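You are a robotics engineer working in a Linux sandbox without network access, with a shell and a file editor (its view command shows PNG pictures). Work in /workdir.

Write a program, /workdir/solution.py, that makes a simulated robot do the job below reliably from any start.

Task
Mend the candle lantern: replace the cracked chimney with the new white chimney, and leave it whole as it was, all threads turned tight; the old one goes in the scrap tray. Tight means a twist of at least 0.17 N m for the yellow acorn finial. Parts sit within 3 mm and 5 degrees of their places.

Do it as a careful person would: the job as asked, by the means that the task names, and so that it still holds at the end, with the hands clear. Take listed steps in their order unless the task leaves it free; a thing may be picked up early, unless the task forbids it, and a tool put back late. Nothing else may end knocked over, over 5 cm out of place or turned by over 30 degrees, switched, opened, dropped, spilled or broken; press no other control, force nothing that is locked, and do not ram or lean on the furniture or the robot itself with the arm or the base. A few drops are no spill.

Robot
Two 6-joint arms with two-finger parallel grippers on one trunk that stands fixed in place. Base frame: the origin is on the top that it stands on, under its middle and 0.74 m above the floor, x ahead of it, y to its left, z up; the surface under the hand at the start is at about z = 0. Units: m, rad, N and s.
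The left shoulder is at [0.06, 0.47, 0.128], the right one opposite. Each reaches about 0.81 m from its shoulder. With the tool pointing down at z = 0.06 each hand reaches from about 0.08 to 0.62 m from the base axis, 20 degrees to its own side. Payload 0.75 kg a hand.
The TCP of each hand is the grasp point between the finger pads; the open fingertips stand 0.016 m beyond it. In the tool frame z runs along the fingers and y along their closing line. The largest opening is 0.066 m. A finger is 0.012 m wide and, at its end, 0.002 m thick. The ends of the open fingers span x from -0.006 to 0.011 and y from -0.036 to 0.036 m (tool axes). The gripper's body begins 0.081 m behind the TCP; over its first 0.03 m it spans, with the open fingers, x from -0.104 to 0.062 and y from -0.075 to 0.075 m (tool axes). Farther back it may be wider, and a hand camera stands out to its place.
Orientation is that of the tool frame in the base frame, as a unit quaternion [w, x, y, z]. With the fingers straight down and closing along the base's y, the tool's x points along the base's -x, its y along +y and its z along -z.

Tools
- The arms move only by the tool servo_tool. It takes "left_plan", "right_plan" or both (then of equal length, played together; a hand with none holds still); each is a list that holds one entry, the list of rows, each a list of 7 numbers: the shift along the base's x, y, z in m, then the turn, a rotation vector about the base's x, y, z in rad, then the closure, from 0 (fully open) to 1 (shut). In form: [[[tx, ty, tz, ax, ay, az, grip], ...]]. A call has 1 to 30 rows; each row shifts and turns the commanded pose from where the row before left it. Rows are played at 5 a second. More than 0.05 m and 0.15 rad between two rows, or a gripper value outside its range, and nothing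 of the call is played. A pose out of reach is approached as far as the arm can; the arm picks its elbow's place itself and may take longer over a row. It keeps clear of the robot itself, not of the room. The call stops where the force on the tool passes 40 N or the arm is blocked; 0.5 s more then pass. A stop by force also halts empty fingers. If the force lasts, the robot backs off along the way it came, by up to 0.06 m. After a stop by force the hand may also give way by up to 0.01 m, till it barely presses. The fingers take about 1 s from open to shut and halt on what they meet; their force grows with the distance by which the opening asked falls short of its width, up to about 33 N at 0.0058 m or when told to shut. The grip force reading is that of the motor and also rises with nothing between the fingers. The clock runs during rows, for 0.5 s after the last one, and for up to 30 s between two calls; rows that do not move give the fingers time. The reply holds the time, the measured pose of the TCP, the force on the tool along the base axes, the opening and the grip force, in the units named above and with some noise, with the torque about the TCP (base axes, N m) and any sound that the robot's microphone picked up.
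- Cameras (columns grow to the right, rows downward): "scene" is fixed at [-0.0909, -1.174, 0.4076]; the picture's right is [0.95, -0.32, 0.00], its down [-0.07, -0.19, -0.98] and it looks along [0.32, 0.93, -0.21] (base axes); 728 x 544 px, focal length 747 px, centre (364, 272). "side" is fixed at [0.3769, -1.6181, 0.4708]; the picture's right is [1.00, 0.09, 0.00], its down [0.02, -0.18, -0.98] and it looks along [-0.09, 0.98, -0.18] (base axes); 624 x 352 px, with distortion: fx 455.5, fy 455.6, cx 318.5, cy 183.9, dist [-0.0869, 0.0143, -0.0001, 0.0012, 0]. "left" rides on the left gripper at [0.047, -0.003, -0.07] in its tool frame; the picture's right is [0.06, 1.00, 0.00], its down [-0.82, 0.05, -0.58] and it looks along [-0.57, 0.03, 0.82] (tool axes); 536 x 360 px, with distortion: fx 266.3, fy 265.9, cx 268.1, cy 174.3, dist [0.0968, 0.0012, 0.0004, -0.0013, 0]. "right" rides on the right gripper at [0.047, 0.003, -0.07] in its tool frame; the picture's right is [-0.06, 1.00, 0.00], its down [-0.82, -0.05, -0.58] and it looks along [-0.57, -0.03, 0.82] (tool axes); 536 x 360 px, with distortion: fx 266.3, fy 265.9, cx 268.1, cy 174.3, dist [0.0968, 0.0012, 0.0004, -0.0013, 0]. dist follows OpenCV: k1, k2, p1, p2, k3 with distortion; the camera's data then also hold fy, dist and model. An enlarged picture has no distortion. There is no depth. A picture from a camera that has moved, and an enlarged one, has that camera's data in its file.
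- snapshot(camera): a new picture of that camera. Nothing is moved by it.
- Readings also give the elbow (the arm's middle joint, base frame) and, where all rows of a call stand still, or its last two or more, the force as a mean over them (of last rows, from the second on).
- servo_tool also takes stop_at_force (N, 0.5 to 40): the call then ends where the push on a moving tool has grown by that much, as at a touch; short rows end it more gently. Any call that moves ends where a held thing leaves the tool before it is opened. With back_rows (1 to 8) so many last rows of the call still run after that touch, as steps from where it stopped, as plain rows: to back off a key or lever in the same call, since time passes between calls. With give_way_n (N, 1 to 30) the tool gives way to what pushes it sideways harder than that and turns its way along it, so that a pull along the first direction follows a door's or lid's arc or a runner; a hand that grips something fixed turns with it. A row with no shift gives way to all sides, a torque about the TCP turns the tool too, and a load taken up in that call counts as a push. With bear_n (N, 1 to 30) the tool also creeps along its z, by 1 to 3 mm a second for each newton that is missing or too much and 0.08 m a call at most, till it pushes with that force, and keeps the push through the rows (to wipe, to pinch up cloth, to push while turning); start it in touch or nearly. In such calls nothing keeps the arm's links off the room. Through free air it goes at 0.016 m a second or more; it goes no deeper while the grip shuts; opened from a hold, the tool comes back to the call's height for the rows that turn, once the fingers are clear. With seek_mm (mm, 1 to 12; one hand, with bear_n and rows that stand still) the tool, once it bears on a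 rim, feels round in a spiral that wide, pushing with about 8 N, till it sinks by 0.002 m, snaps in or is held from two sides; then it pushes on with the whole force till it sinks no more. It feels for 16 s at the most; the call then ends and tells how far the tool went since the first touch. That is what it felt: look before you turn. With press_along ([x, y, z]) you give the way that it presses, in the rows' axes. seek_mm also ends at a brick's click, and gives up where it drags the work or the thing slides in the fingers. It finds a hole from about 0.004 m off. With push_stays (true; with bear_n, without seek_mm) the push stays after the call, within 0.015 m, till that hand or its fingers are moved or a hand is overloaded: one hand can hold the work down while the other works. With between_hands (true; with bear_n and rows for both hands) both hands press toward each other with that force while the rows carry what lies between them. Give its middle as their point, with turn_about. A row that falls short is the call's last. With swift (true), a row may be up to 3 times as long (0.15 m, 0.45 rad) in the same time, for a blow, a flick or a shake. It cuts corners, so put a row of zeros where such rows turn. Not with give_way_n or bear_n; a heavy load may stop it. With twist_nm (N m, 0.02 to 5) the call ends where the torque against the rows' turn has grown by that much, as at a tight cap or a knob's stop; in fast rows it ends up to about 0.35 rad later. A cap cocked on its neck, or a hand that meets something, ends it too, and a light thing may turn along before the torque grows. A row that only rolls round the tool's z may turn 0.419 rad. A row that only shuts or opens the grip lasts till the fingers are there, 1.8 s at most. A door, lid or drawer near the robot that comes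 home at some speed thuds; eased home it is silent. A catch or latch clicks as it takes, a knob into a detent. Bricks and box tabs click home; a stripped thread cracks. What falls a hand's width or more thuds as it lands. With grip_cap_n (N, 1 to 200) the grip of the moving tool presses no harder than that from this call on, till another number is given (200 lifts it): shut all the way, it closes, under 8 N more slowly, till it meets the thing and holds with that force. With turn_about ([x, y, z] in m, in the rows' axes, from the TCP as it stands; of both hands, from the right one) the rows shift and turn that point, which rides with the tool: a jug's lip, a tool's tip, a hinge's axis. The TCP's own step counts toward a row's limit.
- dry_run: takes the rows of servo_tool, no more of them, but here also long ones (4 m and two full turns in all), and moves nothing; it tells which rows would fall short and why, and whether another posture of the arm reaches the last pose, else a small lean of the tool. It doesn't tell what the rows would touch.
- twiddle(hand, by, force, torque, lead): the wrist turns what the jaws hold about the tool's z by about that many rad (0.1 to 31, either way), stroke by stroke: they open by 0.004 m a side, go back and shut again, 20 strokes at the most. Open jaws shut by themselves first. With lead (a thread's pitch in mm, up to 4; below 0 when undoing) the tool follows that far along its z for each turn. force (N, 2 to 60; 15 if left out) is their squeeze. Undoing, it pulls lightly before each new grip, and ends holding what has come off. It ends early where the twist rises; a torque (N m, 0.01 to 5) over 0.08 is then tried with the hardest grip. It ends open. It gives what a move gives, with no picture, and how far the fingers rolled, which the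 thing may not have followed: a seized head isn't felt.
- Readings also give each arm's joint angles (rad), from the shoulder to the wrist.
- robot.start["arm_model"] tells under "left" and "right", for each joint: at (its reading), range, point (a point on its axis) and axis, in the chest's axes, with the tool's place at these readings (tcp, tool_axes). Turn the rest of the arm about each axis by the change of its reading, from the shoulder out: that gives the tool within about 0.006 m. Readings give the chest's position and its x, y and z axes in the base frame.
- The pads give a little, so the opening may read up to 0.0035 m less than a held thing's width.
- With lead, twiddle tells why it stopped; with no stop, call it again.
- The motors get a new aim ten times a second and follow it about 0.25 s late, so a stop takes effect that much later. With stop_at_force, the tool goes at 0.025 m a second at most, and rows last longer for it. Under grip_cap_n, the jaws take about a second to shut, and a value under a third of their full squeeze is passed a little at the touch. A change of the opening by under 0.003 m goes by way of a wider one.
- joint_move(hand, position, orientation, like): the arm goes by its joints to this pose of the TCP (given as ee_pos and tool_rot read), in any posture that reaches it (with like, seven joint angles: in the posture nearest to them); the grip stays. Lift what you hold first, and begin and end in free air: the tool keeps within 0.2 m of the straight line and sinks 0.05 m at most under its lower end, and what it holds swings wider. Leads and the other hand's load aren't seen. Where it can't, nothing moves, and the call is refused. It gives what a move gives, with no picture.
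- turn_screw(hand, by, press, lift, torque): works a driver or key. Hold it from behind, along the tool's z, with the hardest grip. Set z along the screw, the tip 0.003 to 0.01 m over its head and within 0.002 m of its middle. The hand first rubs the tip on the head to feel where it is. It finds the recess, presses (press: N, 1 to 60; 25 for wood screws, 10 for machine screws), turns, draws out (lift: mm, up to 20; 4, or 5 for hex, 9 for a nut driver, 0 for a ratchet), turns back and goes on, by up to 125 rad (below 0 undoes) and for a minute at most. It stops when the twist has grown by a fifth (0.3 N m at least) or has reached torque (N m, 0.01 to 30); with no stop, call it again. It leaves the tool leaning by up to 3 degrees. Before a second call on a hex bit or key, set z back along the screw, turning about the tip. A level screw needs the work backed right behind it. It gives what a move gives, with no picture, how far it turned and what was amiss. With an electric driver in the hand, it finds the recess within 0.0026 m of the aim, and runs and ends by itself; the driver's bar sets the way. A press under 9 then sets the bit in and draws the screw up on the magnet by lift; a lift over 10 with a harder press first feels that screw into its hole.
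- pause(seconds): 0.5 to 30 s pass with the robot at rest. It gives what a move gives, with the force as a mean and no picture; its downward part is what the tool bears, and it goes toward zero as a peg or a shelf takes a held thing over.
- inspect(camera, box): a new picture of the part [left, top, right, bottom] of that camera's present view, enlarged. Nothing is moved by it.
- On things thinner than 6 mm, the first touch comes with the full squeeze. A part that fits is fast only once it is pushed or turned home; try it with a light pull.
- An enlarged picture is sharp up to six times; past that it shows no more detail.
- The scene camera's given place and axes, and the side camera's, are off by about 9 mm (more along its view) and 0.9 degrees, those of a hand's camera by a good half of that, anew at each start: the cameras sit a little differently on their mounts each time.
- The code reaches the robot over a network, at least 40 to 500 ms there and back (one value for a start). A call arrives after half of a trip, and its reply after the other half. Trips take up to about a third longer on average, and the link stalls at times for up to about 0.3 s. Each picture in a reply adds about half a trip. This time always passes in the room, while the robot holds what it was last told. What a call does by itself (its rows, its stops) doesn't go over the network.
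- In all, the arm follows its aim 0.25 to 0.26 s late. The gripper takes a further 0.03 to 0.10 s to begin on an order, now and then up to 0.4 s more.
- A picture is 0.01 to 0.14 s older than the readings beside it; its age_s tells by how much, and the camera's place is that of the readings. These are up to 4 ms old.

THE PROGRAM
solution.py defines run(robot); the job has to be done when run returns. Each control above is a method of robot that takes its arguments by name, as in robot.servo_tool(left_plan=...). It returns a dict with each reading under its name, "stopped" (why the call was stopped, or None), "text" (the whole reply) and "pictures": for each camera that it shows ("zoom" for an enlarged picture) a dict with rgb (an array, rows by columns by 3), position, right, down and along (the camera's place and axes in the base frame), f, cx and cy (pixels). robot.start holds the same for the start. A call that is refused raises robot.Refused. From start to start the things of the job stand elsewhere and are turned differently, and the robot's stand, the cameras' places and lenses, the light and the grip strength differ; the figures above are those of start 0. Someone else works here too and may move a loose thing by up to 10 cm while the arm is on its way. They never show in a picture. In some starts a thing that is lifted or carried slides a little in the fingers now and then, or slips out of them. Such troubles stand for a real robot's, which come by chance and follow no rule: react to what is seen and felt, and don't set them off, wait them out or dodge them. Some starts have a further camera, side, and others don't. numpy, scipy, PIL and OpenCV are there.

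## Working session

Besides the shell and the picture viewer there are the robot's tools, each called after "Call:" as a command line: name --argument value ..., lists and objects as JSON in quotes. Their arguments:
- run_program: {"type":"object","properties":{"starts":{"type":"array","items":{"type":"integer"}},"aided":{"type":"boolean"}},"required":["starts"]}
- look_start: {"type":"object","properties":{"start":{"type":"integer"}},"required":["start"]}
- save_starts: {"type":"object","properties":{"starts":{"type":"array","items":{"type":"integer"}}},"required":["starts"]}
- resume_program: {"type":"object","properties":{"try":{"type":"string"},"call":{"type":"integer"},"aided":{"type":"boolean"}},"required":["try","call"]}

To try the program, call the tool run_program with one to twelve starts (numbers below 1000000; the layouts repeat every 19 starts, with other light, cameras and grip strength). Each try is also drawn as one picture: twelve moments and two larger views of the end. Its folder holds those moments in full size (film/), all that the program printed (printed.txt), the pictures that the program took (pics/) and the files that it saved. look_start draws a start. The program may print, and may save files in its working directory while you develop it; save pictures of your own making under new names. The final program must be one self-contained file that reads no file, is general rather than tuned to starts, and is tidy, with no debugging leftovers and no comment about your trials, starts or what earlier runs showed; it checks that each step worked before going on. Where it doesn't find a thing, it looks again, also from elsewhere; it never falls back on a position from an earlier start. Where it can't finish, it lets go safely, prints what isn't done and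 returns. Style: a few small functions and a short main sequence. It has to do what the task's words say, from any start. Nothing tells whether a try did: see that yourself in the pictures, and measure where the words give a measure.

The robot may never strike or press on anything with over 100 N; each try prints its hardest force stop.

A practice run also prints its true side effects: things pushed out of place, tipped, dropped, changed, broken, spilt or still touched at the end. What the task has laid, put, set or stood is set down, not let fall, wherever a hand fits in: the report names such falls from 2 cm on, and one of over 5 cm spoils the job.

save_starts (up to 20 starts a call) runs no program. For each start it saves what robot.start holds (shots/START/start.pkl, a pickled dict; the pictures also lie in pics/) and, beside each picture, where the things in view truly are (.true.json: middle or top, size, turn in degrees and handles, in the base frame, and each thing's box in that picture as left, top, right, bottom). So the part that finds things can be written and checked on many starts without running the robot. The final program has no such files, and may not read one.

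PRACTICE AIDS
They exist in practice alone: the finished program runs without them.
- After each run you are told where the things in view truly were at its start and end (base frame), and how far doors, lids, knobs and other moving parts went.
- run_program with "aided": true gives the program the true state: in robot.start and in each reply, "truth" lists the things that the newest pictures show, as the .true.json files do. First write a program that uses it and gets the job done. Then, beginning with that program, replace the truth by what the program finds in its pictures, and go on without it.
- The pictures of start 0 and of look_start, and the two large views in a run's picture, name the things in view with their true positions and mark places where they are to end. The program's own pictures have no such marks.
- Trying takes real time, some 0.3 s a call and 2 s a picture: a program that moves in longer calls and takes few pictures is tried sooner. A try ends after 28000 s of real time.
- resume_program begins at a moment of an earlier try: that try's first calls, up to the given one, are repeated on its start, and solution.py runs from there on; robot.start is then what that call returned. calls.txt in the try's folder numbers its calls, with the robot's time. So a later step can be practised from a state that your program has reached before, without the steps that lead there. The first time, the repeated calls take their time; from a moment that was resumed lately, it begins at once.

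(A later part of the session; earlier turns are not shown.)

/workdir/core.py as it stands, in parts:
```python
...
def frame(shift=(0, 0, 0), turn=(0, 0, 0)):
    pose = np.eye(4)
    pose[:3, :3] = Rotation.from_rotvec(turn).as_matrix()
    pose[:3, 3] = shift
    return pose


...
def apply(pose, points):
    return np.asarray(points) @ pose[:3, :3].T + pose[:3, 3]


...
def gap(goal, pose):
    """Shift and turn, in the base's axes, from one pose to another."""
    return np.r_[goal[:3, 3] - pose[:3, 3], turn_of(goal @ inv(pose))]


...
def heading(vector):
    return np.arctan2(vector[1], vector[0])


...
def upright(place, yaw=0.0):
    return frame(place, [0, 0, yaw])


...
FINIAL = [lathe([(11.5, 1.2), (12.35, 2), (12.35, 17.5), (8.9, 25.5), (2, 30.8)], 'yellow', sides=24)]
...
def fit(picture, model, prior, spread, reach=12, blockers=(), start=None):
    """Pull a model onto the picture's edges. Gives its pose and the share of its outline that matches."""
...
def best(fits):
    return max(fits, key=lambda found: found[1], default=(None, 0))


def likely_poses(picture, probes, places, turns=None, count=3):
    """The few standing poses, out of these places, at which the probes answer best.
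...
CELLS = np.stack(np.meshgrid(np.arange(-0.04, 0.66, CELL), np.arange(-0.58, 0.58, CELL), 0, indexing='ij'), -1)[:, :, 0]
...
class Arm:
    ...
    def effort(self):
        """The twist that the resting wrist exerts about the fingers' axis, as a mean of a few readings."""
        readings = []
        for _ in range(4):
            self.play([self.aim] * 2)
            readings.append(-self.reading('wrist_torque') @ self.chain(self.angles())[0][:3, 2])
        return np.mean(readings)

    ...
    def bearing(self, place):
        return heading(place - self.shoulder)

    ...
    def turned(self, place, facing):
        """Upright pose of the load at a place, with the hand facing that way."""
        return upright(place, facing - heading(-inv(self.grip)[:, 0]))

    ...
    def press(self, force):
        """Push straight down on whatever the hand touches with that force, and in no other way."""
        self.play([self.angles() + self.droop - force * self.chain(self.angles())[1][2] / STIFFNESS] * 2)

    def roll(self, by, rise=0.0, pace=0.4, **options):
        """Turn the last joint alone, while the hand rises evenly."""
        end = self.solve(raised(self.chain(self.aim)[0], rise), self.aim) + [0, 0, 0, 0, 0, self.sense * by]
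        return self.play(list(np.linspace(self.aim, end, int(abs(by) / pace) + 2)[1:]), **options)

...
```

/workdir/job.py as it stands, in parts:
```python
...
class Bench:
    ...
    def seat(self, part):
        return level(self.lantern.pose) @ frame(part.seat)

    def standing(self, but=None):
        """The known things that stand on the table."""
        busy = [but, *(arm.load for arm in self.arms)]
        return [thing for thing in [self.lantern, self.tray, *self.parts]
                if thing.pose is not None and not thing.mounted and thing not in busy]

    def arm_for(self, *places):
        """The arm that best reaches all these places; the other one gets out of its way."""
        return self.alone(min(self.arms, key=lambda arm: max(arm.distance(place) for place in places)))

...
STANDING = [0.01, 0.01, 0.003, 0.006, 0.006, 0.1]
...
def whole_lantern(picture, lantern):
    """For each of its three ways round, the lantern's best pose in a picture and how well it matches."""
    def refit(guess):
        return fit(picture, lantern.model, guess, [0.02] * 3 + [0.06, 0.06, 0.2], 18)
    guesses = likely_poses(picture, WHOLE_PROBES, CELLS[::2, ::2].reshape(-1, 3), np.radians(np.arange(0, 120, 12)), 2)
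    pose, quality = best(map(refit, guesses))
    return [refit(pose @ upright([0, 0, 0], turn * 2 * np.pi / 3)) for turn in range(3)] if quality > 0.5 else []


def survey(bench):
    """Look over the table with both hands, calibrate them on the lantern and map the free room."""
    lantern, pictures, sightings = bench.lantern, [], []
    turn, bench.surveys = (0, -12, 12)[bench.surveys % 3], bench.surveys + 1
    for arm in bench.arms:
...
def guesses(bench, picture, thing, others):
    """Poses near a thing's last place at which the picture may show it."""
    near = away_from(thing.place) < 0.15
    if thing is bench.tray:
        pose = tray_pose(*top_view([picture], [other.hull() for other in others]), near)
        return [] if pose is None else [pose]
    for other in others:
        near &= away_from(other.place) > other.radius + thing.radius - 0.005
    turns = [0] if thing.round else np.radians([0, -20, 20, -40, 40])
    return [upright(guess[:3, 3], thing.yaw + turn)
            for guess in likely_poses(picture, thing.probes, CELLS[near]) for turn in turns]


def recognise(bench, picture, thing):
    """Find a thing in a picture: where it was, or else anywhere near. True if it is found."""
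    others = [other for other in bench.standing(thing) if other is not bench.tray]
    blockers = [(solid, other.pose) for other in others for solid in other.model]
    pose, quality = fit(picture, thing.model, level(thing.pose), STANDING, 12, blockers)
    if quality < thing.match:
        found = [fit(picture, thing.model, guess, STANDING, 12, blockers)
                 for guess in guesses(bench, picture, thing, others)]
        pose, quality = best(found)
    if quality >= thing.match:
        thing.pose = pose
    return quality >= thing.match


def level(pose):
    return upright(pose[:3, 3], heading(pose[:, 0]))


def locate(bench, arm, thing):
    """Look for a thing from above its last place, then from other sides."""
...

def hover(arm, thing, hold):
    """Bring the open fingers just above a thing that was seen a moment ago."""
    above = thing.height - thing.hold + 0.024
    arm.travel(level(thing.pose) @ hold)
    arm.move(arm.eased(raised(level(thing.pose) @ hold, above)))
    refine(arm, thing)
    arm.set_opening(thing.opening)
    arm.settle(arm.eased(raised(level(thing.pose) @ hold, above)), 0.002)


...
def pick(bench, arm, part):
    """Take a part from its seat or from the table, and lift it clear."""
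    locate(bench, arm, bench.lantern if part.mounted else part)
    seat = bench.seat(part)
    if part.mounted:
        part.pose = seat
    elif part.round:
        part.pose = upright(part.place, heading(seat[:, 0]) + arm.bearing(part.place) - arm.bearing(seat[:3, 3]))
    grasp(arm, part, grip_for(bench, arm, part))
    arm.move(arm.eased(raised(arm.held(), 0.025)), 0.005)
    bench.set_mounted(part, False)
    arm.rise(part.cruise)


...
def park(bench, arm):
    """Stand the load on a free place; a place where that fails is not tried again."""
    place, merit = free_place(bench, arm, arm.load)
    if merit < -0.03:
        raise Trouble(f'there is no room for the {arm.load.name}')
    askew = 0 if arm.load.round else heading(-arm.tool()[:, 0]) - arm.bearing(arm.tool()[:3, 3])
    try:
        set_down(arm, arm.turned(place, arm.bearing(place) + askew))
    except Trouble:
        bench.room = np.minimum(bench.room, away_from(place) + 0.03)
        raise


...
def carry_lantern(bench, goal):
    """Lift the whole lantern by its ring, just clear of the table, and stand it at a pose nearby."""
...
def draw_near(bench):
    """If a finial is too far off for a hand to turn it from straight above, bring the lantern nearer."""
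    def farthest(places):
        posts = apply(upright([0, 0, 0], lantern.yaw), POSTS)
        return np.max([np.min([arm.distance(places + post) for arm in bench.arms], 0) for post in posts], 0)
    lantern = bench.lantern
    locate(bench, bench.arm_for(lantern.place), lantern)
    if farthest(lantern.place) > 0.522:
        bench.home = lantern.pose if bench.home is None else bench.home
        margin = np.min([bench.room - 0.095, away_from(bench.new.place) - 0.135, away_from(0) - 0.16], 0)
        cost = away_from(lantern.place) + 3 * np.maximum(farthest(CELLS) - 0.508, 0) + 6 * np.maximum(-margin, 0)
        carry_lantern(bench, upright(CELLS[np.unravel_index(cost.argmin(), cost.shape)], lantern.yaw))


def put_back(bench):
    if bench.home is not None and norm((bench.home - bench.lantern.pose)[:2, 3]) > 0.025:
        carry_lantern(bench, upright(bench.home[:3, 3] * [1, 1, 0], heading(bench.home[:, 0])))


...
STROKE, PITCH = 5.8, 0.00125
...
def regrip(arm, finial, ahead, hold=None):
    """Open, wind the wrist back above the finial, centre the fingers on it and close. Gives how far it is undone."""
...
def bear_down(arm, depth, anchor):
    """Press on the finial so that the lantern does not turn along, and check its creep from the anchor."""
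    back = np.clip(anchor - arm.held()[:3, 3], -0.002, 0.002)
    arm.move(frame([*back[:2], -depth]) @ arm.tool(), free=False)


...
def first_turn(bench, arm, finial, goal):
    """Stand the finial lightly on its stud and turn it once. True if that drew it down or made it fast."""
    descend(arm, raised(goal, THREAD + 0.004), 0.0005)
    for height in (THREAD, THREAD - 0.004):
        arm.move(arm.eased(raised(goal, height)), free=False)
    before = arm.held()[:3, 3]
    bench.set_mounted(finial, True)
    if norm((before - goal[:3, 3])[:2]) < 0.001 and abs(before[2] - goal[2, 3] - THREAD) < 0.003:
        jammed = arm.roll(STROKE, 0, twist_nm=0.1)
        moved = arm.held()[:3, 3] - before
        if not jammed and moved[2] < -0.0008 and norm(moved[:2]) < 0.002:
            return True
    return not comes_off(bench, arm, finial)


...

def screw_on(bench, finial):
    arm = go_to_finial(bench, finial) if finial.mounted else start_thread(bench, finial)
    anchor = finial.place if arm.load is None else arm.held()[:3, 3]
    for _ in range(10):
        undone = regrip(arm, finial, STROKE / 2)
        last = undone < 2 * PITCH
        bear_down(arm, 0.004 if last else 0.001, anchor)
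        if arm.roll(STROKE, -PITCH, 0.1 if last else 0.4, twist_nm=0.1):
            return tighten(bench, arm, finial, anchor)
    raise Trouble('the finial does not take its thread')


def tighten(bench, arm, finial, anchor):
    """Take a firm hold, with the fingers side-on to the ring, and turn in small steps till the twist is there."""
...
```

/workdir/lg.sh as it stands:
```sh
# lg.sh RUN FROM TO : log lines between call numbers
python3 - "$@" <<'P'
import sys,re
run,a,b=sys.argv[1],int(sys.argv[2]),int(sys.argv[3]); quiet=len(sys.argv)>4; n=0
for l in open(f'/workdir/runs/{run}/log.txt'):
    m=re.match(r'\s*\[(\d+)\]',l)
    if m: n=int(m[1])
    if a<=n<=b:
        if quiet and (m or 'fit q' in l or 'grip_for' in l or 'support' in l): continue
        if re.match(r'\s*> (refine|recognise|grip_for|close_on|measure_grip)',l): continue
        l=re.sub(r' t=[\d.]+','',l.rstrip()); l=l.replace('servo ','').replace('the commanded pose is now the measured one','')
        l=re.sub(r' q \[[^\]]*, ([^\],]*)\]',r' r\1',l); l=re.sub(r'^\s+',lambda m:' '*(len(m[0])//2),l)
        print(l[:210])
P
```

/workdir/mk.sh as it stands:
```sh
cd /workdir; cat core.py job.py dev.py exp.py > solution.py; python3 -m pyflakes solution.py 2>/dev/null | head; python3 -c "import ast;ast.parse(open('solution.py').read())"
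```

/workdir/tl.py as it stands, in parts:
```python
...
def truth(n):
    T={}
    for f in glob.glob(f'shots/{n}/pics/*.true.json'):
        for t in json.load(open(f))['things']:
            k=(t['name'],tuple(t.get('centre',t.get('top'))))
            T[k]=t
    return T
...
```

```bash
cd /workdir && sh lg.sh 044_start81 515 530 | cut -c1-200; sh lg.sh 044_start81 128 150 | cut -c1-200; ls runs/044_start81 runs/044_start81/film; head -c 1500 runs/044_start81/truth.txt
```

```text
    [515] r  p [0.2991, -0.4735, 0.3098] r0.079 F [-2.0, 1.0, -3.6] Tz -0.02 w 0.0294 0.0
    [516] joint r  p [0.2991, -0.4735, 0.3098] r0.079 F [-1.4, 1.0, -2.7] Tz 0.01 w 0.0294 0.0
  > pick  left finial n=516
   > locate  left finial n=516
    [517] l  p [0.1265, 0.2392, 0.2646] r0.024 F [-1.8, 3.4, -3.2] Tz -0.04 w 0.0659 0.0
    [518] joint l  p [0.1265, 0.239, 0.2647] r0.024 F [-0.3, 0.5, -1.2] Tz -0.03 w 0.0659 0.0
    fit q=0.95 p[133.4 235.1  -0.8] tilt[-0.  0.] yaw-105.0 pic 519
    < recognise True p[133.4 235.1  -0.8] tilt[-0.  0.] yaw-105.0 TRUE [0.132, 0.232] z0.0 tilt0 yaw-116.0
   < grip_for p[ 0.  0. 21.] tilt[0. 0.] yaw-151.2
   > grasp left finial p[ 0.  0. 21.] tilt[0. 0.] yaw-151.2 n=519
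    > hover left finial p[ 0.  0. 21.] tilt[0. 0.] yaw-151.2 n=519
    [520] l  p [0.1317, 0.2244, 0.0615] r0.03 F [-2.4, 10.5, 21.9] Tz 0.04 w 0.0659 0.1
    fit q=1.00 p[134.2 235.3   0.1] tilt[-0.  0.] yaw-101.4 pic 521
     < refine  p[134.2 235.3   0.1] tilt[-0.  0.] yaw-101.4 TRUE [0.132, 0.232] z0.0 tilt0 yaw-116.0
    [522] l  p [0.1316, 0.2238, 0.0612] r0.03 F [-3.1, 10.7, 22.7] Tz 0.0 w 0.0359 0.0
    [523] l  p [0.1315, 0.2264, 0.0605] r0.024 F [-0.5, 5.1, 26.7] Tz 0.02 w 0.0359 0.1
    [524] l  p [0.1312, 0.2264, 0.0604] r0.021 F [-1.1, 1.6, 31.5] Tz -0.06 w 0.0359 0.0
    [525] l  p [0.1316, 0.2264, 0.0602] r0.016 F [-1.2, 0.6, 37.5] Tz -0.04 w 0.0359 0.0
    [526] l  p [0.1327, 0.2247, 0.062] r0.012 F [-1.4, 2.0, 3.8] Tz -0.05 w 0.0359 0.1 STOP stopped in row 4 (left hand): the force on the tool passed its limit at 44 N (the readings are from after th
    [527] joint l  p [0.1324, 0.2271, 0.0612] r0.012 F [-1.6, 5.0, 22.9] Tz 0.02 w 0.0359 0.0
    ! hover TROUBLE the left arm did not get through a move: stopped in row 4 (left hand): the force on the tool passed its limit at 44 N (the readings are from after the stop); 
   ! grasp TROUBLE the left arm did not get through a move: stopped in row 4 (left hand): the force on the tool passed its limit at 44 N (the readings are from after the stop); 
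  ! pick TROUBLE the left arm did not get through a move: stopped in row 4 (left hand): the force on the tool passed its limit at 44 N (the readings are from after the stop); 
 ! start_thread TROUBLE the left arm did not get through a move: stopped in row 4 (left hand): the force on the tool passed its limit at 44 N (the readings are from after the stop); 
! screw_on TROUBLE the left arm did not get through a move: stopped in row 4 (left hand): the force on the tool passed its limit at 44 N (the readings are from after the stop); 
> clear_hands  n=527
    [528] l  p [0.1278, 0.2411, 0.1113] r0.014 F [1.1, -1.4, -2.3] Tz -0.01 w 0.0359 0.1
    [529] l  p [0.1312, 0.2269, 0.1981] r0.01 F [0.0, -1.5, -3.9] Tz 0.0 w 0.0359 0.2
    [530] l  p [0.1316, 0.2284, 0.2656] r0.019 F [-1.9, 1.6, -4.1] Tz 0.02 w 0.0359 0.1
> screw_on  finial n=530
 > start_thread  finial n=530
  > pick  left finial n=530
   > locate  left finial n=530
    [128] l  p [0.2544, 0.0527, 0.1884] r-2.876 F [0.4, -0.7, 5.5] Tz -0.01 w 0.0236 33.3
 < regrip 0.0068
    [129] l  p [0.2544, 0.0527, 0.1884] r-2.873 F [2.3, -2.9, 5.4] Tz 0.01 w 0.0232 33.2
    [130] l  p [0.2538, 0.0523, 0.189] r2.927 F [1.1, 1.6, 0.9] Tz -0.01 w 0.0232 33.3
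 > comes_off  left finial n=130
    [131] l  p [0.2536, 0.0522, 0.2031] r2.929 F [-2.7, 6.3, -3.9] Tz 0.02 w 0.0232 32.4
    fit q=0.77 p[259.1  55.7 161.2] tilt[0.1 1.2] yaw-94.9 pic 132
    fit q=0.76 p[259.1  55.7 161.2] tilt[0.1 1.2] yaw-94.9 pic 132
    fit q=0.76 p[259.1  55.7 161.2] tilt[0.1 1.2] yaw-94.9 pic 132
 < comes_off True
 > park  left n=132
  > set_down left p[132. 240.   0.] tilt[ 0. -0.] yaw-105.0 n=132
    [133] l  p [0.2538, 0.0522, 0.2648] r2.927 F [-4.3, 8.9, -4.8] Tz -0.03 w 0.0232 32.8
    [134] l  p [0.1579, 0.1939, 0.2641] r0.688 F [1.8, -5.8, 3.0] Tz 0.0 w 0.0232 32.3
    [135] l  p [0.1278, 0.2379, 0.265] r0.017 F [2.2, -4.8, 3.2] Tz 0.02 w 0.0232 33.3
    [136] joint l  p [0.1262, 0.2386, 0.2657] r0.017 F [1.7, -5.3, 1.6] Tz -0.01 w 0.0232 32.5
    [137] l  p [0.1257, 0.24, 0.0585] r0.028 F [-0.3, -0.6, 3.1] Tz -0.08 w 0.0232 32.9
    fit q=0.91 p[130.  241.6  59. ] tilt[ 0.3 -0.9] yaw-104.9 pic 138
    fit q=0.91 p[130.  241.6  59. ] tilt[ 0.3 -0.9] yaw-104.9 pic 138
    fit q=0.91 p[130.  241.6  59. ] tilt[ 0.3 -0.9] yaw-104.9 pic 138
   < measure_grip  held p[129.9 242.   38. ] tilt[ 0.3 -0.9] yaw-104.9 intool p[  0.6  -0.1 -20.1] tilt[ 0.2 -0.2] yaw-32.4 TRUE [0.129, 0.238] z0.037 tilt1 yaw-115.0
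   > lower left p[132. 240.   0.] tilt[ 0. -0.] yaw-105.0 0.0080 0.0030 n=138
    > descend left p[132. 240.   8.] tilt[0. 0.] yaw-105.0 0.0030 n=138
    [139] l  p [0.1275, 0.2379, 0.037] r0.023 F [0.6, -2.3, 0.9] Tz -0.05 w 0.0232 33.3
   settle True 1 [ 0.5  0.5  0.4 -1.8 -0.1  0.9]
    [140] l  p [0.1281, 0.2377, 0.0361] r0.019 F [-0.3, -0.3, 2.4] Tz -0.09 w 0.0232 32.7
    [141] l  p [0.1286, 0.2379, 0.0325] r0.017 F [-1.7, -0.9, 3.0] Tz -0.07 w 0.0232 32.8
    [142] l  p [0.1287, 0.238, 0.0291] r0.017 F [0.0, -0.7, 2.8] Tz -0.06 w 0.0236 32.5
    < descend  [-0.5  0.5 -0.7]
    [143] l  p [0.1281, 0.238, 0.0244] r0.019 F [0.4, -0.9, 3.0] Tz 0.03 w 0.0236 32.8
     support 2.9 z 4.0
    [144] l  p [0.128, 0.2382, 0.0211] r0.019 F [-0.7, -0.2, 8.4] Tz 0.01 w 0.0236 32.9
     support 7.4 z 0.7
    [145] l  p [0.1283, 0.238, 0.0203] r0.021 F [-0.1, 4.4, 20.6] Tz 0.01 w 0.0236 32.9
     support 17.6 z -0.1
   < lower -0.0001
    [146] l  p [0.1266, 0.2383, 0.0204] r0.031 F [0.9, -1.2, -2.6] Tz -0.02 w 0.0236 32.5
    [147] l  p [0.1266, 0.2382, 0.0205] r0.031 F [0.0, -1.3, -3.0] Tz 0.06 w 0.0365 0.1
    [148] l  p [0.1258, 0.2376, 0.0834] r0.042 F [1.6, -0.4, -4.7] Tz 0.03 w 0.0365 0.0
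    [149] l  p [0.125, 0.2372, 0.1423] r0.03 F [-0.3, -0.6, -4.0] Tz -0.02 w 0.0365 0.1
    [150] l  p [0.1244, 0.238, 0.2041] r0.044 F [0.4, -0.3, -3.2] Tz -0.02 w 0.0365 0.0
runs/044_start81:
calls.txt
ck_0.pkl
ck_1.pkl
ck_10.pkl
ck_11.pkl
ck_12.pkl
ck_13.pkl
ck_2.pkl
ck_3.pkl
ck_4.pkl
ck_5.pkl
ck_6.pkl
ck_7.pkl
ck_8.pkl
ck_9.pkl
film
film.png
log.txt
looks
moves.txt
pics
plays.txt
printed.txt
solution.py
truth.txt

runs/044_start81/film:
00_0s.png
01_69s.png
02_144s.png
03_229s.png
04_361s.png
05_559s.png
06_908s.png
07_1120s.png
08_1380s.png
09_1700s.png
10_2092s.png
11_2542s.png
5 9.7 [('black candle lantern', [0.189, 0.057, 0.084], 0, -96.0), ('white chimney', [0.365, 0.063, 0.062], 0, -2.0), ('round lantern roof', [0.189, 0.057, 0.189], 0, -96.0), ('yellow acorn finial', [0.25, 0.051, 0.175], 0, -96.0), ('yellow acorn finial', [0.163, 0.114, 0.175], 0, -96.0), ('yellow acorn finial', [0.152, 0.007, 0.175], 0, -96.0), ('cracked chimney', [0.189, 0.057, 0.086], 0, -96.0), ('black dowel leg', [0.251, 0.564, 0.048], 0, -90.0), ('black dowel leg', [0.199, 0.564, 0.048], 0, -90.0), ('red drilled plinth', [0.285, 0.4, 0.02], 0, -90.0), ('black dowel leg', [0.251, 0.616, 0.048], 0, -90.0), ('woolly sheep body', [0.355, 0.595, 0.03], 0, -90.0), ('black dowel leg', [0.199, 0.616, 0.048], 0, -90.0), ('finished sample sheep', [0.515, 0.42, 0.097], 0, -102.0), ('wooden crow', [0.3, 0.224, 0.041], 0, -90.0)]
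8 15.4 [('black candle lantern', [0.189, 0.057, 0.084], 0, -96.0), ('white chimney', [0.365, 0.063, 0.062], 0, -2.0), ('round lantern roof', [0.189, 0.057, 0.189], 0, -96.0), ('yellow acorn finial', [0.25, 0.051, 0.175], 0, -96.0), ('yellow acorn finial', [0.163, 0.114, 0.175], 0, -96.0), ('yellow acorn finial', [0.152, 0.007, 0.175], 0, -96.0), ('cracked chimney', [0.189, 0.057, 0.086], 0, -96.0), ('red drilled plinth', [0.285, 0.4, 0.02], 0, -90.0), ('black dowel leg', [0.251, 0.564, 0.048], 0, -90.0), ('black dowel leg', [0.199, 0.564, 0.048], 0, -90.0), ('black dowel leg', [0.251, 0.616, 0.048], 0, -90.0), ('wooden crow', [0.3, 0.224, 0.041], 0, -90.0), 
```

```bash
cd /workdir && cat t45.py; python3 t45.py 044 | cut -c1-200
```

```text
import re,glob,sys,numpy as np
np.set_printoptions(precision=1,suppress=True,sign=' ',floatmode='fixed')
P=lambda l: np.array(re.search(r' p \[([^\]]*)\]',l)[1].split(','),float)*1e3
V=lambda s: np.array(s.split(),float)
for d in sorted(sum((glob.glob(f'runs/{p}*') for p in sys.argv[1:]),[])):
    L=open(d+'/log.txt').read()
    for m in re.finditer(r'intool p\[([^\]]*)\] tilt\[([^\]]*)\][^\n]*TRUE \[([^\]]*)\] z([\d.]+) tilt(\d+)[^\n]*\n *< sight_stud([^\n]*)\n *> first_turn[^\n]*\n(.*?)< descend +\[([^\]]*)\]\n(.*?)< first_turn (\w+)',L,re.S):
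        calls=[l for l in m[7].split('\n') if re.match(r' *\[\d+\]',l)]; after=[l for l in m[9].split('\n') if re.match(r' *\[\d+\]',l)]
        p0=P(calls[-1]); goal=p0+V(m[8])-[0,0,11]; side=1 if ' l t=' in calls[-1] else -1
        rad=(p0[:2]-[60,470*side]); dist=np.linalg.norm(rad); rad/=dist; R=np.array([[*rad,0],[-rad[1],rad[0],0],[0,0,1]])
        F=float(re.search(r' F \[([^\]]*)\]',after[1])[1].split(',')[2])
        rolled='twist' in m[9]
        print(d[5:8],d[14:].ljust(2),calls[-1].split()[0],'lr'[side<0],'%3.0f'%dist,'grip',V(m[1]),'T'+m[5],'n%2d'%len(calls),'a',R@(P(after[0])-goal),'b',R@(P(after[1])-goal),'F%3.0f'%F,'roll',R@(P(after[2])-goal) if rolled else '-',m[10],'pull' if 'comes_off' in m[9] else '')
044 76 [572] l 508 grip [  0.9  -0.1 -18.9] T0 n 9 a [-0.2  0.7  7.7] b [-0.7  0.8  7.8] F  5 roll - False pull
044 76 [633] l 508 grip [  0.5  -0.2 -20.1] T0 n10 a [ 0.3 -0.1  9.1] b [ 0.6  2.6  7.9] F  6 roll - False pull
044 76 [690] l 509 grip [ -0.8  -0.2 -19.6] T1 n 6 a [-0.4  0.1  7.5] b [-0.1  0.2  7.3] F 12 roll [-0.1  0.1  5.8] True 
044 77 [579] l 521 grip [  0.9   0.2 -20.6] T1 n 6 a [ 0.4 -0.7  7.7] b [ 0.3 -0.6  7.7] F  8 roll [-0.6  1.7  6.9] True pull
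044 77 [849] l 429 grip [ -0.6   0.0 -25.0] T2 n 8 a [-0.1  0.4  9.0] b [-0.1  0.4  8.7] F 13 roll [ 0.1  0.4  7.0] True 
044 77 [1110] l 436 grip [ -0.8   0.2 -21.7] T1 n 9 a [ 0.7 -0.3  7.6] b [ 0.7 -0.3  7.5] F 14 roll [ 0.6 -0.2  6.2] True 
044 78 [592] l 513 grip [  0.6  -0.2 -22.0] T1 n26 a [-0.3 -0.4  9.9] b [-0.1 -0.5  9.7] F 14 roll [-1.3 -1.4  9.3] False pull
044 78 [654] l 515 grip [ -1.0  -0.2 -18.9] T0 n 9 a [-0.3 -0.1  7.0] b [-0.5 -0.2  7.0] F  5 roll [-2.0  1.0  6.0] True pull
044 78 [946] l 436 grip [ -1.0  -0.1 -20.5] T0 n14 a [-0.1  0.1  8.6] b [-0.1  0.0  6.9] F 12 roll [-0.9 -0.3  5.6] True 
044 78 [1199] r 463 grip [  0.4  -0.1 -22.0] T1 n 8 a [ 0.3  0.0  9.4] b [-0.0  0.1  7.2] F  4 roll [-1.5  0.5  6.1] True 
044 79 [580] l 520 grip [ -0.5   0.3 -19.9] T1 n18 a [ 0.1  1.4  6.8] b [ 0.0  1.4  6.8] F  9 roll - False pull
044 79 [638] l 520 grip [ -1.1   0.2 -18.9] T1 n 5 a [ 0.5  0.8  6.5] b [ 0.4  0.9  6.5] F  5 roll - False pull
044 79 [717] l 520 grip [ -0.5   0.3 -19.1] T1 n26 a [-0.2  0.8  7.0] b [-0.2  0.7  7.0] F  5 roll [-1.4 -0.2  6.8] True pull
044 79 [981] l 438 grip [  0.6   0.3 -20.4] T1 n 4 a [-0.3  0.6  8.7] b [-0.7  0.5  7.0] F 12 roll [ 0.9  2.2  5.7] True pull
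044 79 [1334] r 461 grip [ -1.1   0.0 -19.7] T1 n 8 a [-0.4  0.7  6.5] b [-0.4  0.7  6.5] F  9 roll [ 0.1  0.3  5.0] True 
044 80 [536] r 475 grip [  0.3   0.0 -19.3] T0 n 5 a [-0.9 -0.1  7.3] b [-0.9 -0.2  7.2] F 10 roll [-1.3 -1.1  5.8] True 
044 80 [737] l 468 grip [ -0.8   0.0 -21.6] T1 n 4 a [-0.2 -0.3  7.0] b [-0.2 -0.4  6.9] F  9 roll [-0.7  0.1  5.6] True 
044 80 [998] r 377 grip [ -0.3   0.1 -20.8] T0 n 8 a [-0.5 -0.2  6.8] b [-0.5 -0.2  6.8] F 14 roll [-0.5 -0.2  5.6] True 
044 81 [570] l 467 grip [ -0.7  -0.2 -20.6] T0 n 8 a [-0.5  0.9  7.2] b [-0.5  0.9  7.1] F 10 roll - False pull
044 81 [637] l 467 grip [ -0.6  -0.2 -20.8] T1 n16 a [ 0.2  0.5  8.6] b [ 0.6  0.7  7.3] F 10 roll - False pull
044 81 [696] l 468 grip [ -0.3  -0.2 -19.7] T1 n 8 a [-0.6  0.8  7.4] b [-0.6  1.0  7.1] F 10 roll - False pull
044 81 [753] l 469 grip [  0.8  -0.1 -19.4] T0 n 5 a [ 0.2  1.2  7.1] b [ 0.1  1.2  7.0] F  9 roll - False pull
044 81 [808] l 468 grip [ -1.2  -0.2 -20.9] T1 n 4 a [ 0.3  0.7  6.9] b [ 0.3  0.7  6.9] F 10 roll [ 0.1  0.5  6.0] True 
044 81 [1067] l 377 grip [  0.4  -0.1 -19.9] T0 n 5 a [ 0.2  0.2  7.5] b [ 0.2  0.2  7.4] F 11 roll [ 1.2  1.1  6.1] True 
044 81 [1309] l 475 grip [  0.5  -0.1 -20.1] T0 n 9 a [-0.1  0.0  7.7] b [-0.1  0.0  7.6] F 12 roll [ 1.1 -1.1  6.2] True 
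044 82 [546] r 488 grip [  0.3  -0.2 -18.6] T0 n 4 a [ 0.0 -0.1  7.1] b [-0.1 -0.1  7.1] F  8 roll [-0.4 -0.3  6.1] True 
044 82 [814] l 425 grip [ -0.3  -0.0 -21.7] T0 n12 a [-0.7  0.2  6.9] b [-0.7  0.2  6.7] F 14 roll [-0.2  0.6  5.3] True 
044 82 [1057] r 449 grip [  0.1   0.1 -20.9] T0 n13 a [-0.1  0.1  7.3] b [-0.1  0.2  7.2] F 13 roll [ 0.4  0.9  6.0] True 
044 83 [550] r 499 grip [  0.2   0.1 -18.1] T0 n16 a [-0.1  0.2  7.2] b [-0.2  0.1  7.2] F  9 roll [-1.2 -0.4  5.9] True 
044 83 [813] r 516 grip [  0.2   0.1 -19.8] T0 n 6 a [-0.3  0.0  7.3] b [-0.4 -0.0  7.3] F  7 roll [-0.7  0.9  6.0] True 
044 83 [1111] r 413 grip [  0.1   0.1 -20.0] T0 n 5 a [-0.0  0.5  6.5] b [-0.0  0.5  6.4] F 12 roll [ 0.2  1.0  4.9] True 
044 84 [578] l 501 grip [  0.4   0.2 -20.6] T1 n13 a [-0.4  0.9  7.1] b [-0.4  0.8  7.0] F 11 roll [-0.9  2.6  5.9] True 
044 84 [842] l 407 grip [  0.4   0.2 -20.0] T1 n 8 a [-0.9 -0.2  7.1] b [-0.9 -0.2  7.1] F 14 roll [-0.1  0.5  5.6] True 
044 84 [1040] r 525 grip [ -0.6  -0.0 -19.9] T1 n 5 a [-0.1  0.5  7.2] b [-0.3  0.4  7.2] F  7 roll [-2.3 -1.0  6.1] True pull
044 85 [646] l 449 grip [  0.3   0.8 -18.6] T1 n25 a [ 0.1  1.1  7.2] b [ 0.1  1.1  7.2] F 16 roll - False pull
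044 85 [702] l 446 grip [ -0.6   0.7 -20.8] T1 n 4 a [-0.2  0.7  7.3] b [-0.2  0.7  7.2] F 13 roll [-0.0  0.8  6.0] True 
044 85 [979] r 493 grip [  0.1   0.0 -18.9] T1 n19 a [-0.0  0.0  8.9] b [-0.1 -0.3  7.8] F  5 roll [-1.7  0.0  8.6] False pull
044 85 [1042] r 492 grip [  0.8  -0.1 -19.2] T0 n10 a [-0.7  0.6  8.1] b [-0.9  0.7  6.9] F  7 roll - False pull
044 85 [1099] r 490 grip [  0.0  -0.1 -20.5] T1 n 5 a [-0.4  0.2  6.8] b [-0.5  0.3  6.7] F 11 roll [-0.2  0.9  5.6] True 
044 85 [1368] r 494 grip [  0.4   0.0 -20.0] T1 n 8 a [ 0.2 -0.9  6.7] b [ 0.3 -0.8  6.7] F  5 roll - False pull
044 85 [1442] r 493 grip [ -0.7  -0.1 -19.3] T0 n22 a [-0.2 -0.2  6.7] b [-0.3 -0.3  6.7] F  6 roll [-1.5 -0.2  5.4] True 
```

View /workdir/runs/044_start81/film/06_908s.png

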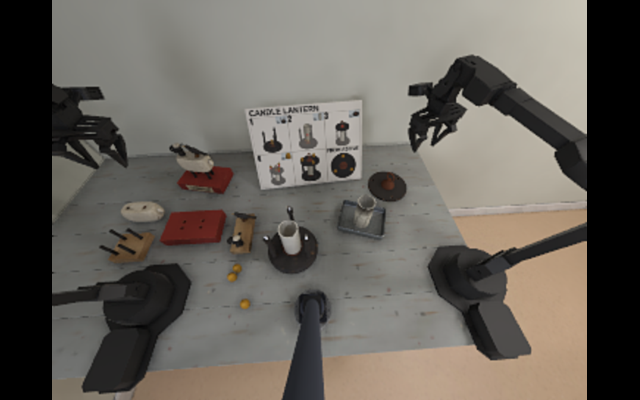

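```bash
cd /workdir && cp core.py core_v8.py && cp job.py job_v8.py && cat t53.py && cat t52.py && python3 t52.py 044 | cut -c1-220 | head -50
```

```text
import sys,glob,re,numpy as np,ast
R=[]
for r in sorted(glob.glob('runs/044_*')+glob.glob('runs/037_*')):
    L=open(r+'/log.txt').read().split('\n'); rows=[]
    for i,l in enumerate(L):
        if re.match(r'\s*> recognise .*lantern',l):
            j=i+1; qs=[]
            while '< recognise' not in L[j]:
                m=re.search(r'fit q=([\d.]+)',L[j]); qs+= [float(m[1])] if m else []; j+=1
            m=re.search(r'True .* yaw(\S+) TRUE .* yaw(\S+)',L[j])
            if m: rows.append((max(qs),(float(m[1])-float(m[2])+60)%120-60,len(qs)))
    rows=np.array(rows); rows[:,1]-=np.median(rows[:,1]); bad=abs(rows[:,1])>3
    print(r[5:],'good q min %.2f p20 %.2f med %.2f'%(rows[~bad,0].min(),np.percentile(rows[~bad,0],20),np.median(rows[~bad,0])),'bad',[(float(q),round(float(e))) for q,e,n in rows[bad]])
# external moves
from collections import Counter
C=Counter()
for r in sorted(glob.glob('runs/0[234]*')):
    try: T=[(int(l.split()[0]),ast.literal_eval(l[l.index('['):])) for l in open(r+'/truth.txt')]
    except Exception: continue
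    C['runs']+=1; log=open(r+'/log.txt').read()
    carry=[int(x) for x in re.findall(r'> carry_lantern.* n=(\d+)',log)]
    for name in('black candle lantern','scrap tray'):
        P=[(n,np.array(t[1][:2])) for n,ts in T for t in ts if t[0]==name]
        for (n0,a),(n1,b) in zip(P,P[1:]):
            if np.linalg.norm(a-b)>0.03 and not any(c<n1<c+70 for c in carry): print(r,name,n0,n1,a,b)
print(C)
import sys,glob,ast,re,numpy as np
# per screw_on: undone before each stroke / lantern yaw at that time
for r in sorted(sum((glob.glob('runs/%s*'%p) for p in sys.argv[1:]),[])):
    Y={}
    for l in open(r+'/truth.txt'):
        T=ast.literal_eval(l[l.index('['):]); x=[t for t in T if t[0]=='black candle lantern']
        if x: Y[int(l.split()[0])]=x[0][3]
    ns=np.array(sorted(Y)); y0=Y[ns[0]]
    yaw=lambda n: int(Y[ns[min(np.searchsorted(ns,n),len(ns)-1)]]-y0)
    out=[];on=False;n=0
    for l in open(r+'/log.txt'):
        if l.startswith('> screw_on'): on=True; out.append('\n  ') if out and out[-1]!='\n  ' else 0
        m=re.match(r'\s*> regrip.* n=(\d+)',l)
        if m: n=int(m[1])
        m=re.match(r'\s*< regrip (\S+)',l)
        if m and on: out.append('%.1f/y%d'%(float(m[1])*1e3,yaw(n)))
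        if on and 'torque grew' in l: out.append('STOP'+re.search(r'row (\d+)',l)[1])
        if '> tighten' in l: out.append('T')
    print(r[5:],'\n  ',*out)
044_start76 
   6.8/y3 5.7/y3 4.4/y4 3.2/y4 1.9/y4 1.2/y4 STOP5 T -0.4/y-1 -0.5/y-7 
  
044_start77 
   6.3/y4 5.0/y3 4.3/y3 2.8/y3 1.6/y3 0.3/y3 STOP9 T -1.0/y-27 -0.9/y-35 
   6.8/y-37 5.5/y-38 4.5/y-38 3.2/y-37 2.1/y-38 1.1/y-37 STOP4 T 0.7/y-38 0.5/y-39 
   6.5/y-40 5.5/y-39 4.2/y-40 3.2/y-39 2.0/y-40 0.6/y-40 STOP4 T -0.1/y-40
044_start78 
   6.6/y0 4.6/y0 3.8/y0 2.5/y0 1.4/y0 0.1/y0 STOP6 T -1.8/y0 -2.0/y-1 
   6.0/y-7 5.2/y-6 3.8/y-7 2.9/y-7 1.4/y-7 0.7/y-7 STOP4 T 0.8/y-7 1.0/y-9 
   5.9/y-11 5.0/y-11 4.2/y-11 2.7/y-12 1.8/y-11 0.5/y-11 STOP4 T -0.3/y-11 -0.3/y-12
044_start79 
   5.4/y0 5.1/y1 4.1/y-1 2.7/y0 1.8/y0 0.6/y-1 STOP6 T -1.0/y-9 -1.1/y-12 
   6.4/y-15 5.4/y-15 4.7/y-16 3.2/y-15 2.1/y-16 0.8/y-16 STOP4 T 0.1/y-16 0.4/y-17 
   5.5/y-18 4.5/y-19 3.6/y-18 2.4/y-19 1.5/y-18 0.4/y-18 STOP4 T -0.4/y-18
044_start80 
   6.6/y-2 5.5/y-3 4.5/y-2 3.4/y-2 2.1/y-2 1.2/y-4 STOP4 T -0.5/y-3 -1.0/y-4 
   6.0/y-4 5.1/y-5 4.0/y-5 2.9/y-5 1.5/y-5 0.7/y-5 STOP4 T 0.4/y-5 0.0/y-6 
   6.3/y-7 5.1/y-7 4.4/y-7 2.9/y-7 2.0/y-7 0.9/y-7 STOP4 T 0.4/y-7
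044_start81 
   6.2/y2 5.1/y2 4.1/y2 2.9/y1 1.7/y2 0.1/y1 STOP4 T -0.7/y1 -0.6/y-1 
   6.4/y-4 5.4/y-4 4.1/y-5 2.9/y-4 1.5/y-4 0.4/y-4 STOP30 T 0.3/y-4 -0.3/y-5 
   6.4/y-5 5.2/y-4 4.2/y-5 3.0/y-5 2.3/y-5 0.5/y-6 STOP4 T -0.2/y-4 -0.3/y-5
044_start82 
   6.8/y4 5.6/y4 4.1/y3 3.3/y4 2.1/y3 0.6/y3 STOP4 T -0.7/y4 -1.2/y2 
   6.0/y-4 4.8/y-4 3.7/y-4 2.5/y-5 1.4/y-2 0.4/y-3 STOP4 T 0.0/y-3 0.1/y-4 
   6.3/y-6 5.5/y-6 4.1/y-6 2.9/y-6 2.0/y-6 0.9/y-5 STOP4 T -0.1/y-5 -0.4/y-6
044_start83 
   6.8/y3 5.4/y3 4.3/y3 3.3/y3 2.3/y3 0.9/y2 STOP4 T -0.4/y3 -0.8/y2 
   6.2/y-7 5.1/y-7 4.5/y-6 3.1/y-7 2.0/y-7 0.6/y-7 STOP4 T -0.5/y-8 -0.7/y-12 
   5.8/y-12 4.8/y-13 3.5/y-12 2.4/y-13 1.4/y-12 0.2/y-13 STOP4 T -0.3/y-13 -0.6/y-15
044_start84 
   6.6/y5 5.1/y4 4.1/y5 2.8/y4 1.8/y4 0.6/y5 STOP4 T -0.2/y3 -0.6/y0 
   6.2/y-2 4.9/y-2 4.0/y-2 2.9/y-2 1.8/y-2 0.7/y-3 STOP4 T -0.0/y-2 0.1/y-3 
   7.0/y-4 6.7/y-5 4.6/y-5 3.1/y-5 2.0/y-6 1.1/y-5 STOP4 T -0.0/y-6 -0.1/y-8
044_start85 
   6.4/y1 5.3/y1 4.4/y2 2.9/y0 2.0/y1 1.0/y1 STOP4 T 0.8/y1 0.1/y-1 
   6.2/y-4 5.6/y-4 4.1/y-4 2.9/y-5 1.8/y-5 0.2/y-3 STOP4 T -0.3/y-4 -0.5/y-5 
   6.5/y-5 5.2/y-6 4.1/y-5 3.1/y-7 1.9/y-6 0.8/y-7 STOP4 T -0.2/y-5 -0.4/y-5
```

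```bash
cd /workdir && for s in 77 80 82; do grep -n "twist_nm" runs/044_start$s/log.txt | sed -e 's/servo //; s/the commanded.*//; s/stopped in//' | cut -c1-215 | sed -n 5,11p; echo; done
```

```text
1232:        [629] l t=1328.1 {'twist_nm': 0.1} p [0.384, 0.0622, 0.1861] q [0.901, 1.616, -2.834] F [8.1, -8.8, 6.3] Tz 0.0 w 0.0234 32.5  
1249:        [640] l t=1354.5 {'twist_nm': 0.1} p [0.3836, 0.0629, 0.1885] q [0.892, 1.627, -0.024] F [-5.9, 8.1, -0.7] Tz 0.05 w 0.0235 33.3  
1250:        [641] l t=1361.0 {'twist_nm': 0.1} p [0.3847, 0.0626, 0.1878] q [0.887, 1.627, -2.826] F [1.5, -2.4, 3.8] Tz 0.04 w 0.0235 32.6  
1266:        [651] l t=1385.5 {'twist_nm': 0.1} p [0.3829, 0.0636, 0.1871] q [0.909, 1.616, -0.035] F [-2.8, 2.9, -0.5] Tz 0.05 w 0.0235 32.6  
1267:        [652] l t=1389.7 {'twist_nm': 0.1} p [0.378, 0.0599, 0.1868] q [0.908, 1.62, -0.873] F [2.8, -3.5, 2.6] Tz -0.23 w 0.0235 32.8 STOP  row 9 (left hand): the torque grew by the amount asked; 
1527:        [852] l t=1674.5 {'twist_nm': 0.1} p [0.3571, 0.1609, 0.1939] q [1.442, 1.44, -2.838] F [1.4, -1.1, 10.9] Tz 0.02 w 0.0236 32.6  
1545:        [862] l t=1693.8 {'twist_nm': 0.1} p [0.3592, 0.1601, 0.1879] q [1.445, 1.429, -2.845] F [1.6, -2.4, 3.9] Tz 0.01 w 0.0233 33.1  

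1160:        [583] r t=1066.3 {'twist_nm': 0.1} p [0.236, -0.0287, 0.1841] q [1.147, 1.58, 2.925] F [0.7, -1.0, 2.3] Tz 0.03 w 0.0233 33.3  
1176:        [593] r t=1086.1 {'twist_nm': 0.1} p [0.2355, -0.0316, 0.185] q [1.152, 1.588, 0.133] F [2.9, 4.1, 0.6] Tz 0.0 w 0.0237 33.2  
1177:        [594] r t=1092.3 {'twist_nm': 0.1} p [0.2357, -0.032, 0.1848] q [1.154, 1.587, 2.934] F [1.6, 0.7, -1.4] Tz -0.02 w 0.0234 32.9  
1192:        [603] r t=1111.1 {'twist_nm': 0.1} p [0.2376, -0.033, 0.1842] q [1.148, 1.597, 0.124] F [1.1, -0.3, 7.7] Tz 0.12 w 0.0235 33.3  
1193:        [604] r t=1112.6 {'twist_nm': 0.1} p [0.2373, -0.0329, 0.1841] q [1.148, 1.595, 0.422] F [-2.1, -2.8, 0.4] Tz -0.21 w 0.0235 32.7 STOP  row 4 (right hand): the torque grew by the amount asked; 
1377:        [740] l t=1280.8 {'twist_nm': 0.1} p [0.1406, 0.0095, 0.191] q [1.127, 1.635, -2.873] F [-1.5, 1.3, -1.5] Tz 0.05 w 0.0233 33.1  
1394:        [749] l t=1297.8 {'twist_nm': 0.1} p [0.1408, 0.0075, 0.1912] q [1.119, 1.635, -2.868] F [0.6, -4.5, 3.7] Tz -0.01 w 0.0234 32.8  

1165:        [588] r t=1180.4 {'twist_nm': 0.1} p [0.2431, -0.019, 0.1906] q [1.101, 1.569, 2.882] F [0.7, -1.1, 0.6] Tz 0.02 w 0.0237 33.3  
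1180:        [597] r t=1199.7 {'twist_nm': 0.1} p [0.2434, -0.0198, 0.1897] q [1.107, 1.569, 0.091] F [1.0, 0.4, 9.8] Tz 0.02 w 0.0234 33.5  
1181:        [598] r t=1206.2 {'twist_nm': 0.1} p [0.2435, -0.019, 0.1888] q [1.11, 1.562, 2.892] F [2.6, 3.1, 10.5] Tz 0.02 w 0.0234 33.1  
1196:        [607] r t=1225.1 {'twist_nm': 0.1} p [0.2438, -0.019, 0.1862] q [1.117, 1.555, 0.075] F [-1.0, -3.9, 6.4] Tz 0.1 w 0.0236 32.6  
1197:        [608] r t=1226.8 {'twist_nm': 0.1} p [0.2438, -0.0188, 0.1861] q [1.115, 1.555, 0.379] F [1.3, 3.8, 1.8] Tz -0.22 w 0.0236 33.0 STOP  row 4 (right hand): the torque grew by the amount asked; 
1456:        [817] l t=1501.3 {'twist_nm': 0.1} p [0.1954, 0.0669, 0.1867] q [1.372, 1.553, -2.908] F [-1.9, 5.9, 3.6] Tz 0.01 w 0.0233 33.2  
1473:        [826] l t=1519.8 {'twist_nm': 0.1} p [0.1969, 0.0656, 0.1827] q [1.372, 1.545, -2.897] F [1.2, -2.4, 3.7] Tz 0.02 w 0.0235 32.9  
```

```bash
cd /workdir && cat > t55.py <<'E'
import sys,glob,re,ast,numpy as np
from collections import Counter
# things that jumped between two pictures while not handled
for r in sorted(glob.glob('runs/0[34]*')):
    try: T=[(int(l.split()[0]),ast.literal_eval(l[l.index('['):])) for l in open(r+'/truth.txt')]
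    except Exception: continue
    log=open(r+'/log.txt').read()
    carry=[int(x) for x in re.findall(r'> carry_lantern.* n=(\d+)',log)]
    names={t[0] for n,ts in T for t in ts}
    for name in names:
        if name in('yellow acorn finial','round lantern roof','cracked chimney'): continue
        if max(sum(t[0]==name for t in ts) for n,ts in T)>1: continue
        P=[(n,np.array(t[1]),t[3]) for n,ts in T for t in ts if t[0]==name]
        for (n0,a,y0),(n1,b,y1) in zip(P,P[1:]):
            if np.linalg.norm((a-b)[:2])>0.025 and abs(a[2]-b[2])<0.004 and not (name=='black candle lantern' and any(c<n1<c+70 for c in carry)) and a[2]<0.1: print(r,name,n0,n1,a,b,y0,y1)
E
python3 t55.py
```

```text
runs/032_start0 white chimney 756 773 [0.322 0.082 0.086] [0.344 0.048 0.086] -125.0 -123.0
runs/033_start45 white chimney 650 666 [ 0.38  -0.131  0.086] [ 0.412 -0.125  0.086] -20.0 -67.0
runs/033_start45 black candle lantern 650 666 [ 0.379 -0.131  0.084] [ 0.411 -0.125  0.084] -109.0 -162.0
runs/033_start50 white chimney 681 690 [ 0.193 -0.087  0.086] [ 0.171 -0.044  0.086] -21.0 -23.0
runs/033_start50 black candle lantern 681 690 [ 0.193 -0.088  0.084] [ 0.171 -0.044  0.084] -133.0 -136.0
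runs/034_start45 black candle lantern 332 335 [ 0.436 -0.109  0.084] [ 0.457 -0.093  0.084] -93.0 -93.0
runs/037_start58 white chimney 923 945 [0.321 0.088 0.086] [0.335 0.064 0.086] -176.0 -176.0
runs/044_start77 white chimney 1266 1283 [0.342 0.111 0.086] [0.339 0.06  0.086] 148.0 -171.0
runs/044_start77 black candle lantern 646 658 [0.328 0.08  0.084] [0.333 0.105 0.084] -96.0 -126.0
runs/044_start85 white chimney 1688 1711 [0.26  0.012 0.086] [0.27  0.038 0.086] 74.0 79.0
```

```bash
cd /workdir && python3 - <<'E'
s=open('job.py').read()
def rep(a,b):
    global s
    assert s.count(a)==1,(s.count(a),a)
    s=s.replace(a,b)
rep('''    turns = [0] if thing.round else np.radians([0, -20, 20, -40, 40])
    return [upright(guess[:3, 3], thing.yaw + turn)
            for guess in likely_poses(picture, thing.probes, CELLS[near]) for turn in turns]
''','''    return [upright(guess[:3, 3], thing.yaw) for guess in likely_poses(picture, thing.probes, CELLS[near])]
''')
rep('''    others = [other for other in bench.standing(thing) if other is not bench.tray]
    blockers = [(solid, other.pose) for other in others for solid in other.model]
    pose, quality = fit(picture, thing.model, level(thing.pose), STANDING, 12, blockers)
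    if quality < thing.match:
        found = [fit(picture, thing.model, guess, STANDING, 12, blockers)
                 for guess in guesses(bench, picture, thing, others)]
        pose, quality = best(found)
    if quality >= thing.match:
''','''    def refit(guess):
        return fit(picture, thing.model, level(guess), STANDING, 12, blockers)
    others = [other for other in bench.standing(thing) if other is not bench.tray]
    blockers = [(solid, other.pose) for other in others for solid in other.model]
    pose, quality = refit(thing.pose)
    if quality < thing.match:
        pose, quality = best([(pose, quality), *map(refit, guesses(bench, picture, thing, others))])
    if not thing.round:
        pose, quality = best(refit(pose @ upright([0, 0, 0], turn)) for turn in np.radians(np.arange(-40, 41, 10)))
    if quality >= thing.match:
''')
rep('''def hover(arm, thing, hold):''','''def facing_at(bench, arm, part, place):
    """Which way the hand faces over a part on the table: over a finial, so that its body clears tall things."""
    def merit(turn):
        middle = upright(place, arm.bearing(place) + turn) @ frame([0.021, 0, 0])
        gaps = [norm(np.maximum(abs(apply(inv(middle), at)[:2]) - [0.083, 0.075], 0)) - radius for at, radius in tall]
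        return min(*gaps, 0.02) - 0.002 * abs(turn)
    tall = [(np.zeros(3), 0.03), *((other.place, other.radius) for other in bench.standing(part) if other.height > 0.1)]
    return arm.bearing(place) + (max(np.radians(np.arange(-120, 121, 30)), key=merit) if part.model is FINIAL else 0)


def hover(arm, thing, hold):''')
rep('''        part.pose = upright(part.place, heading(seat[:, 0]) + arm.bearing(part.place) - arm.bearing(seat[:3, 3]))
''','''        facing = facing_at(bench, arm, part, part.place)
        part.pose = upright(part.place, heading(seat[:, 0]) + facing - arm.bearing(seat[:3, 3]))
''')
rep('''arm.turned(place, arm.bearing(place) + askew))''','''arm.turned(place, facing_at(bench, arm, arm.load, place) + askew))''')
rep('''    if farthest(lantern.place) > 0.522:
        bench.home = lantern.pose if bench.home is None else bench.home
''','''    if bench.home is None:
        bench.home = upright(lantern.place * [1, 1, 0], lantern.yaw)
    if farthest(lantern.place) > 0.522:
''')
rep('''    if bench.home is not None and norm((bench.home - bench.lantern.pose)[:2, 3]) > 0.025:
        carry_lantern(bench, upright(bench.home[:3, 3] * [1, 1, 0], heading(bench.home[:, 0])))
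''','''    """If the work has shifted or turned the lantern, stand it as it stood."""
    locate(bench, bench.arm_for(bench.lantern.place), bench.lantern)
    error = gap(bench.home, level(bench.lantern.pose))
    if norm(error[:2]) > 0.028 or abs(error[5]) > 0.33:
        carry_lantern(bench, bench.home)
''')
rep("if norm((before - goal[:3, 3])[:2]) < 0.001 and","if norm((before - goal[:3, 3])[:2]) < 0.0016 and")
rep('''def screw_on(bench, finial):
''','''def last_stroke(arm):
    """Turn slowly, pressing so that the lantern stays put. True once the finial meets the roof."""
    arm.press(8)
    return any(arm.roll(STROKE / 2, -PITCH / 2, 0.1, twist_nm=0.1) or arm.effort() > 0.08 for _ in range(2))


def screw_on(bench, finial):
''')
rep('''        undone = regrip(arm, finial, STROKE / 2)
        last = undone < 2 * PITCH
        bear_down(arm, 0.004 if last else 0.001, anchor)
        if arm.roll(STROKE, -PITCH, 0.1 if last else 0.4, twist_nm=0.1):
            return tighten(bench, arm, finial, anchor)
''','''        if regrip(arm, finial, STROKE / 2) > 2 * PITCH:
            bear_down(arm, 0.001, anchor)
            seated = arm.roll(STROKE, -PITCH, twist_nm=0.1)
        else:
            seated = last_stroke(arm)
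        if seated:
            return tighten(bench, arm, finial, anchor)
''')
open('job.py','w').write(s)
E
sh mk.sh; cat t48.py | head -40; cat t49.py | head -30
```

```text
import sys,re
run,k=sys.argv[1],int(sys.argv[2]); n=-1; last=''; on=False
for l in open(f'runs/{run}/log.txt'):
    if l.startswith('CURVE head'): n+=1; on=False
    if n==k and re.match(r'\s*> regrip.*0190',l): on=True
    if on:
        if l.startswith('CURVE'): print(l.strip(),'  ',last)
        elif re.match(r'\s*\[\d+\]',l): last=re.sub(r' t=[\d.]+','',l.strip())
        elif 'settle' in l or '< refine' in l or '< regrip' in l: print(l.strip(),' ',last)
        if l.startswith('> go_to'): break
import numpy as np,glob
np.set_printoptions(precision=3,suppress=True,linewidth=200)
for r in sorted(glob.glob('runs/042_*')+glob.glob('runs/041_*')[:3]):
    d=np.loadtxt(r+'/plays.txt')
    for side in (0,1):
        e=d[(d[:,1]==side)&(d[:,2]==1)]
        if len(e)<40: continue
        aim,q,dr,tau=e[:,3:9],e[:,9:15],e[:,15:21],e[:,21:27]
        x=aim-q-dr; out=[]
        for j in range(6):
            A=np.c_[x[:,j],np.ones(len(x))]; c=np.linalg.lstsq(A,tau[:,j],rcond=None)[0]; out.append((c[0],c[1],np.std(tau[:,j]-A@c),np.std(x[:,j])))
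        out=np.array(out); print(r[5:],side,'K',-out[:,0].round(1),'off',out[:,1].round(2),'res',out[:,2].round(2))
```

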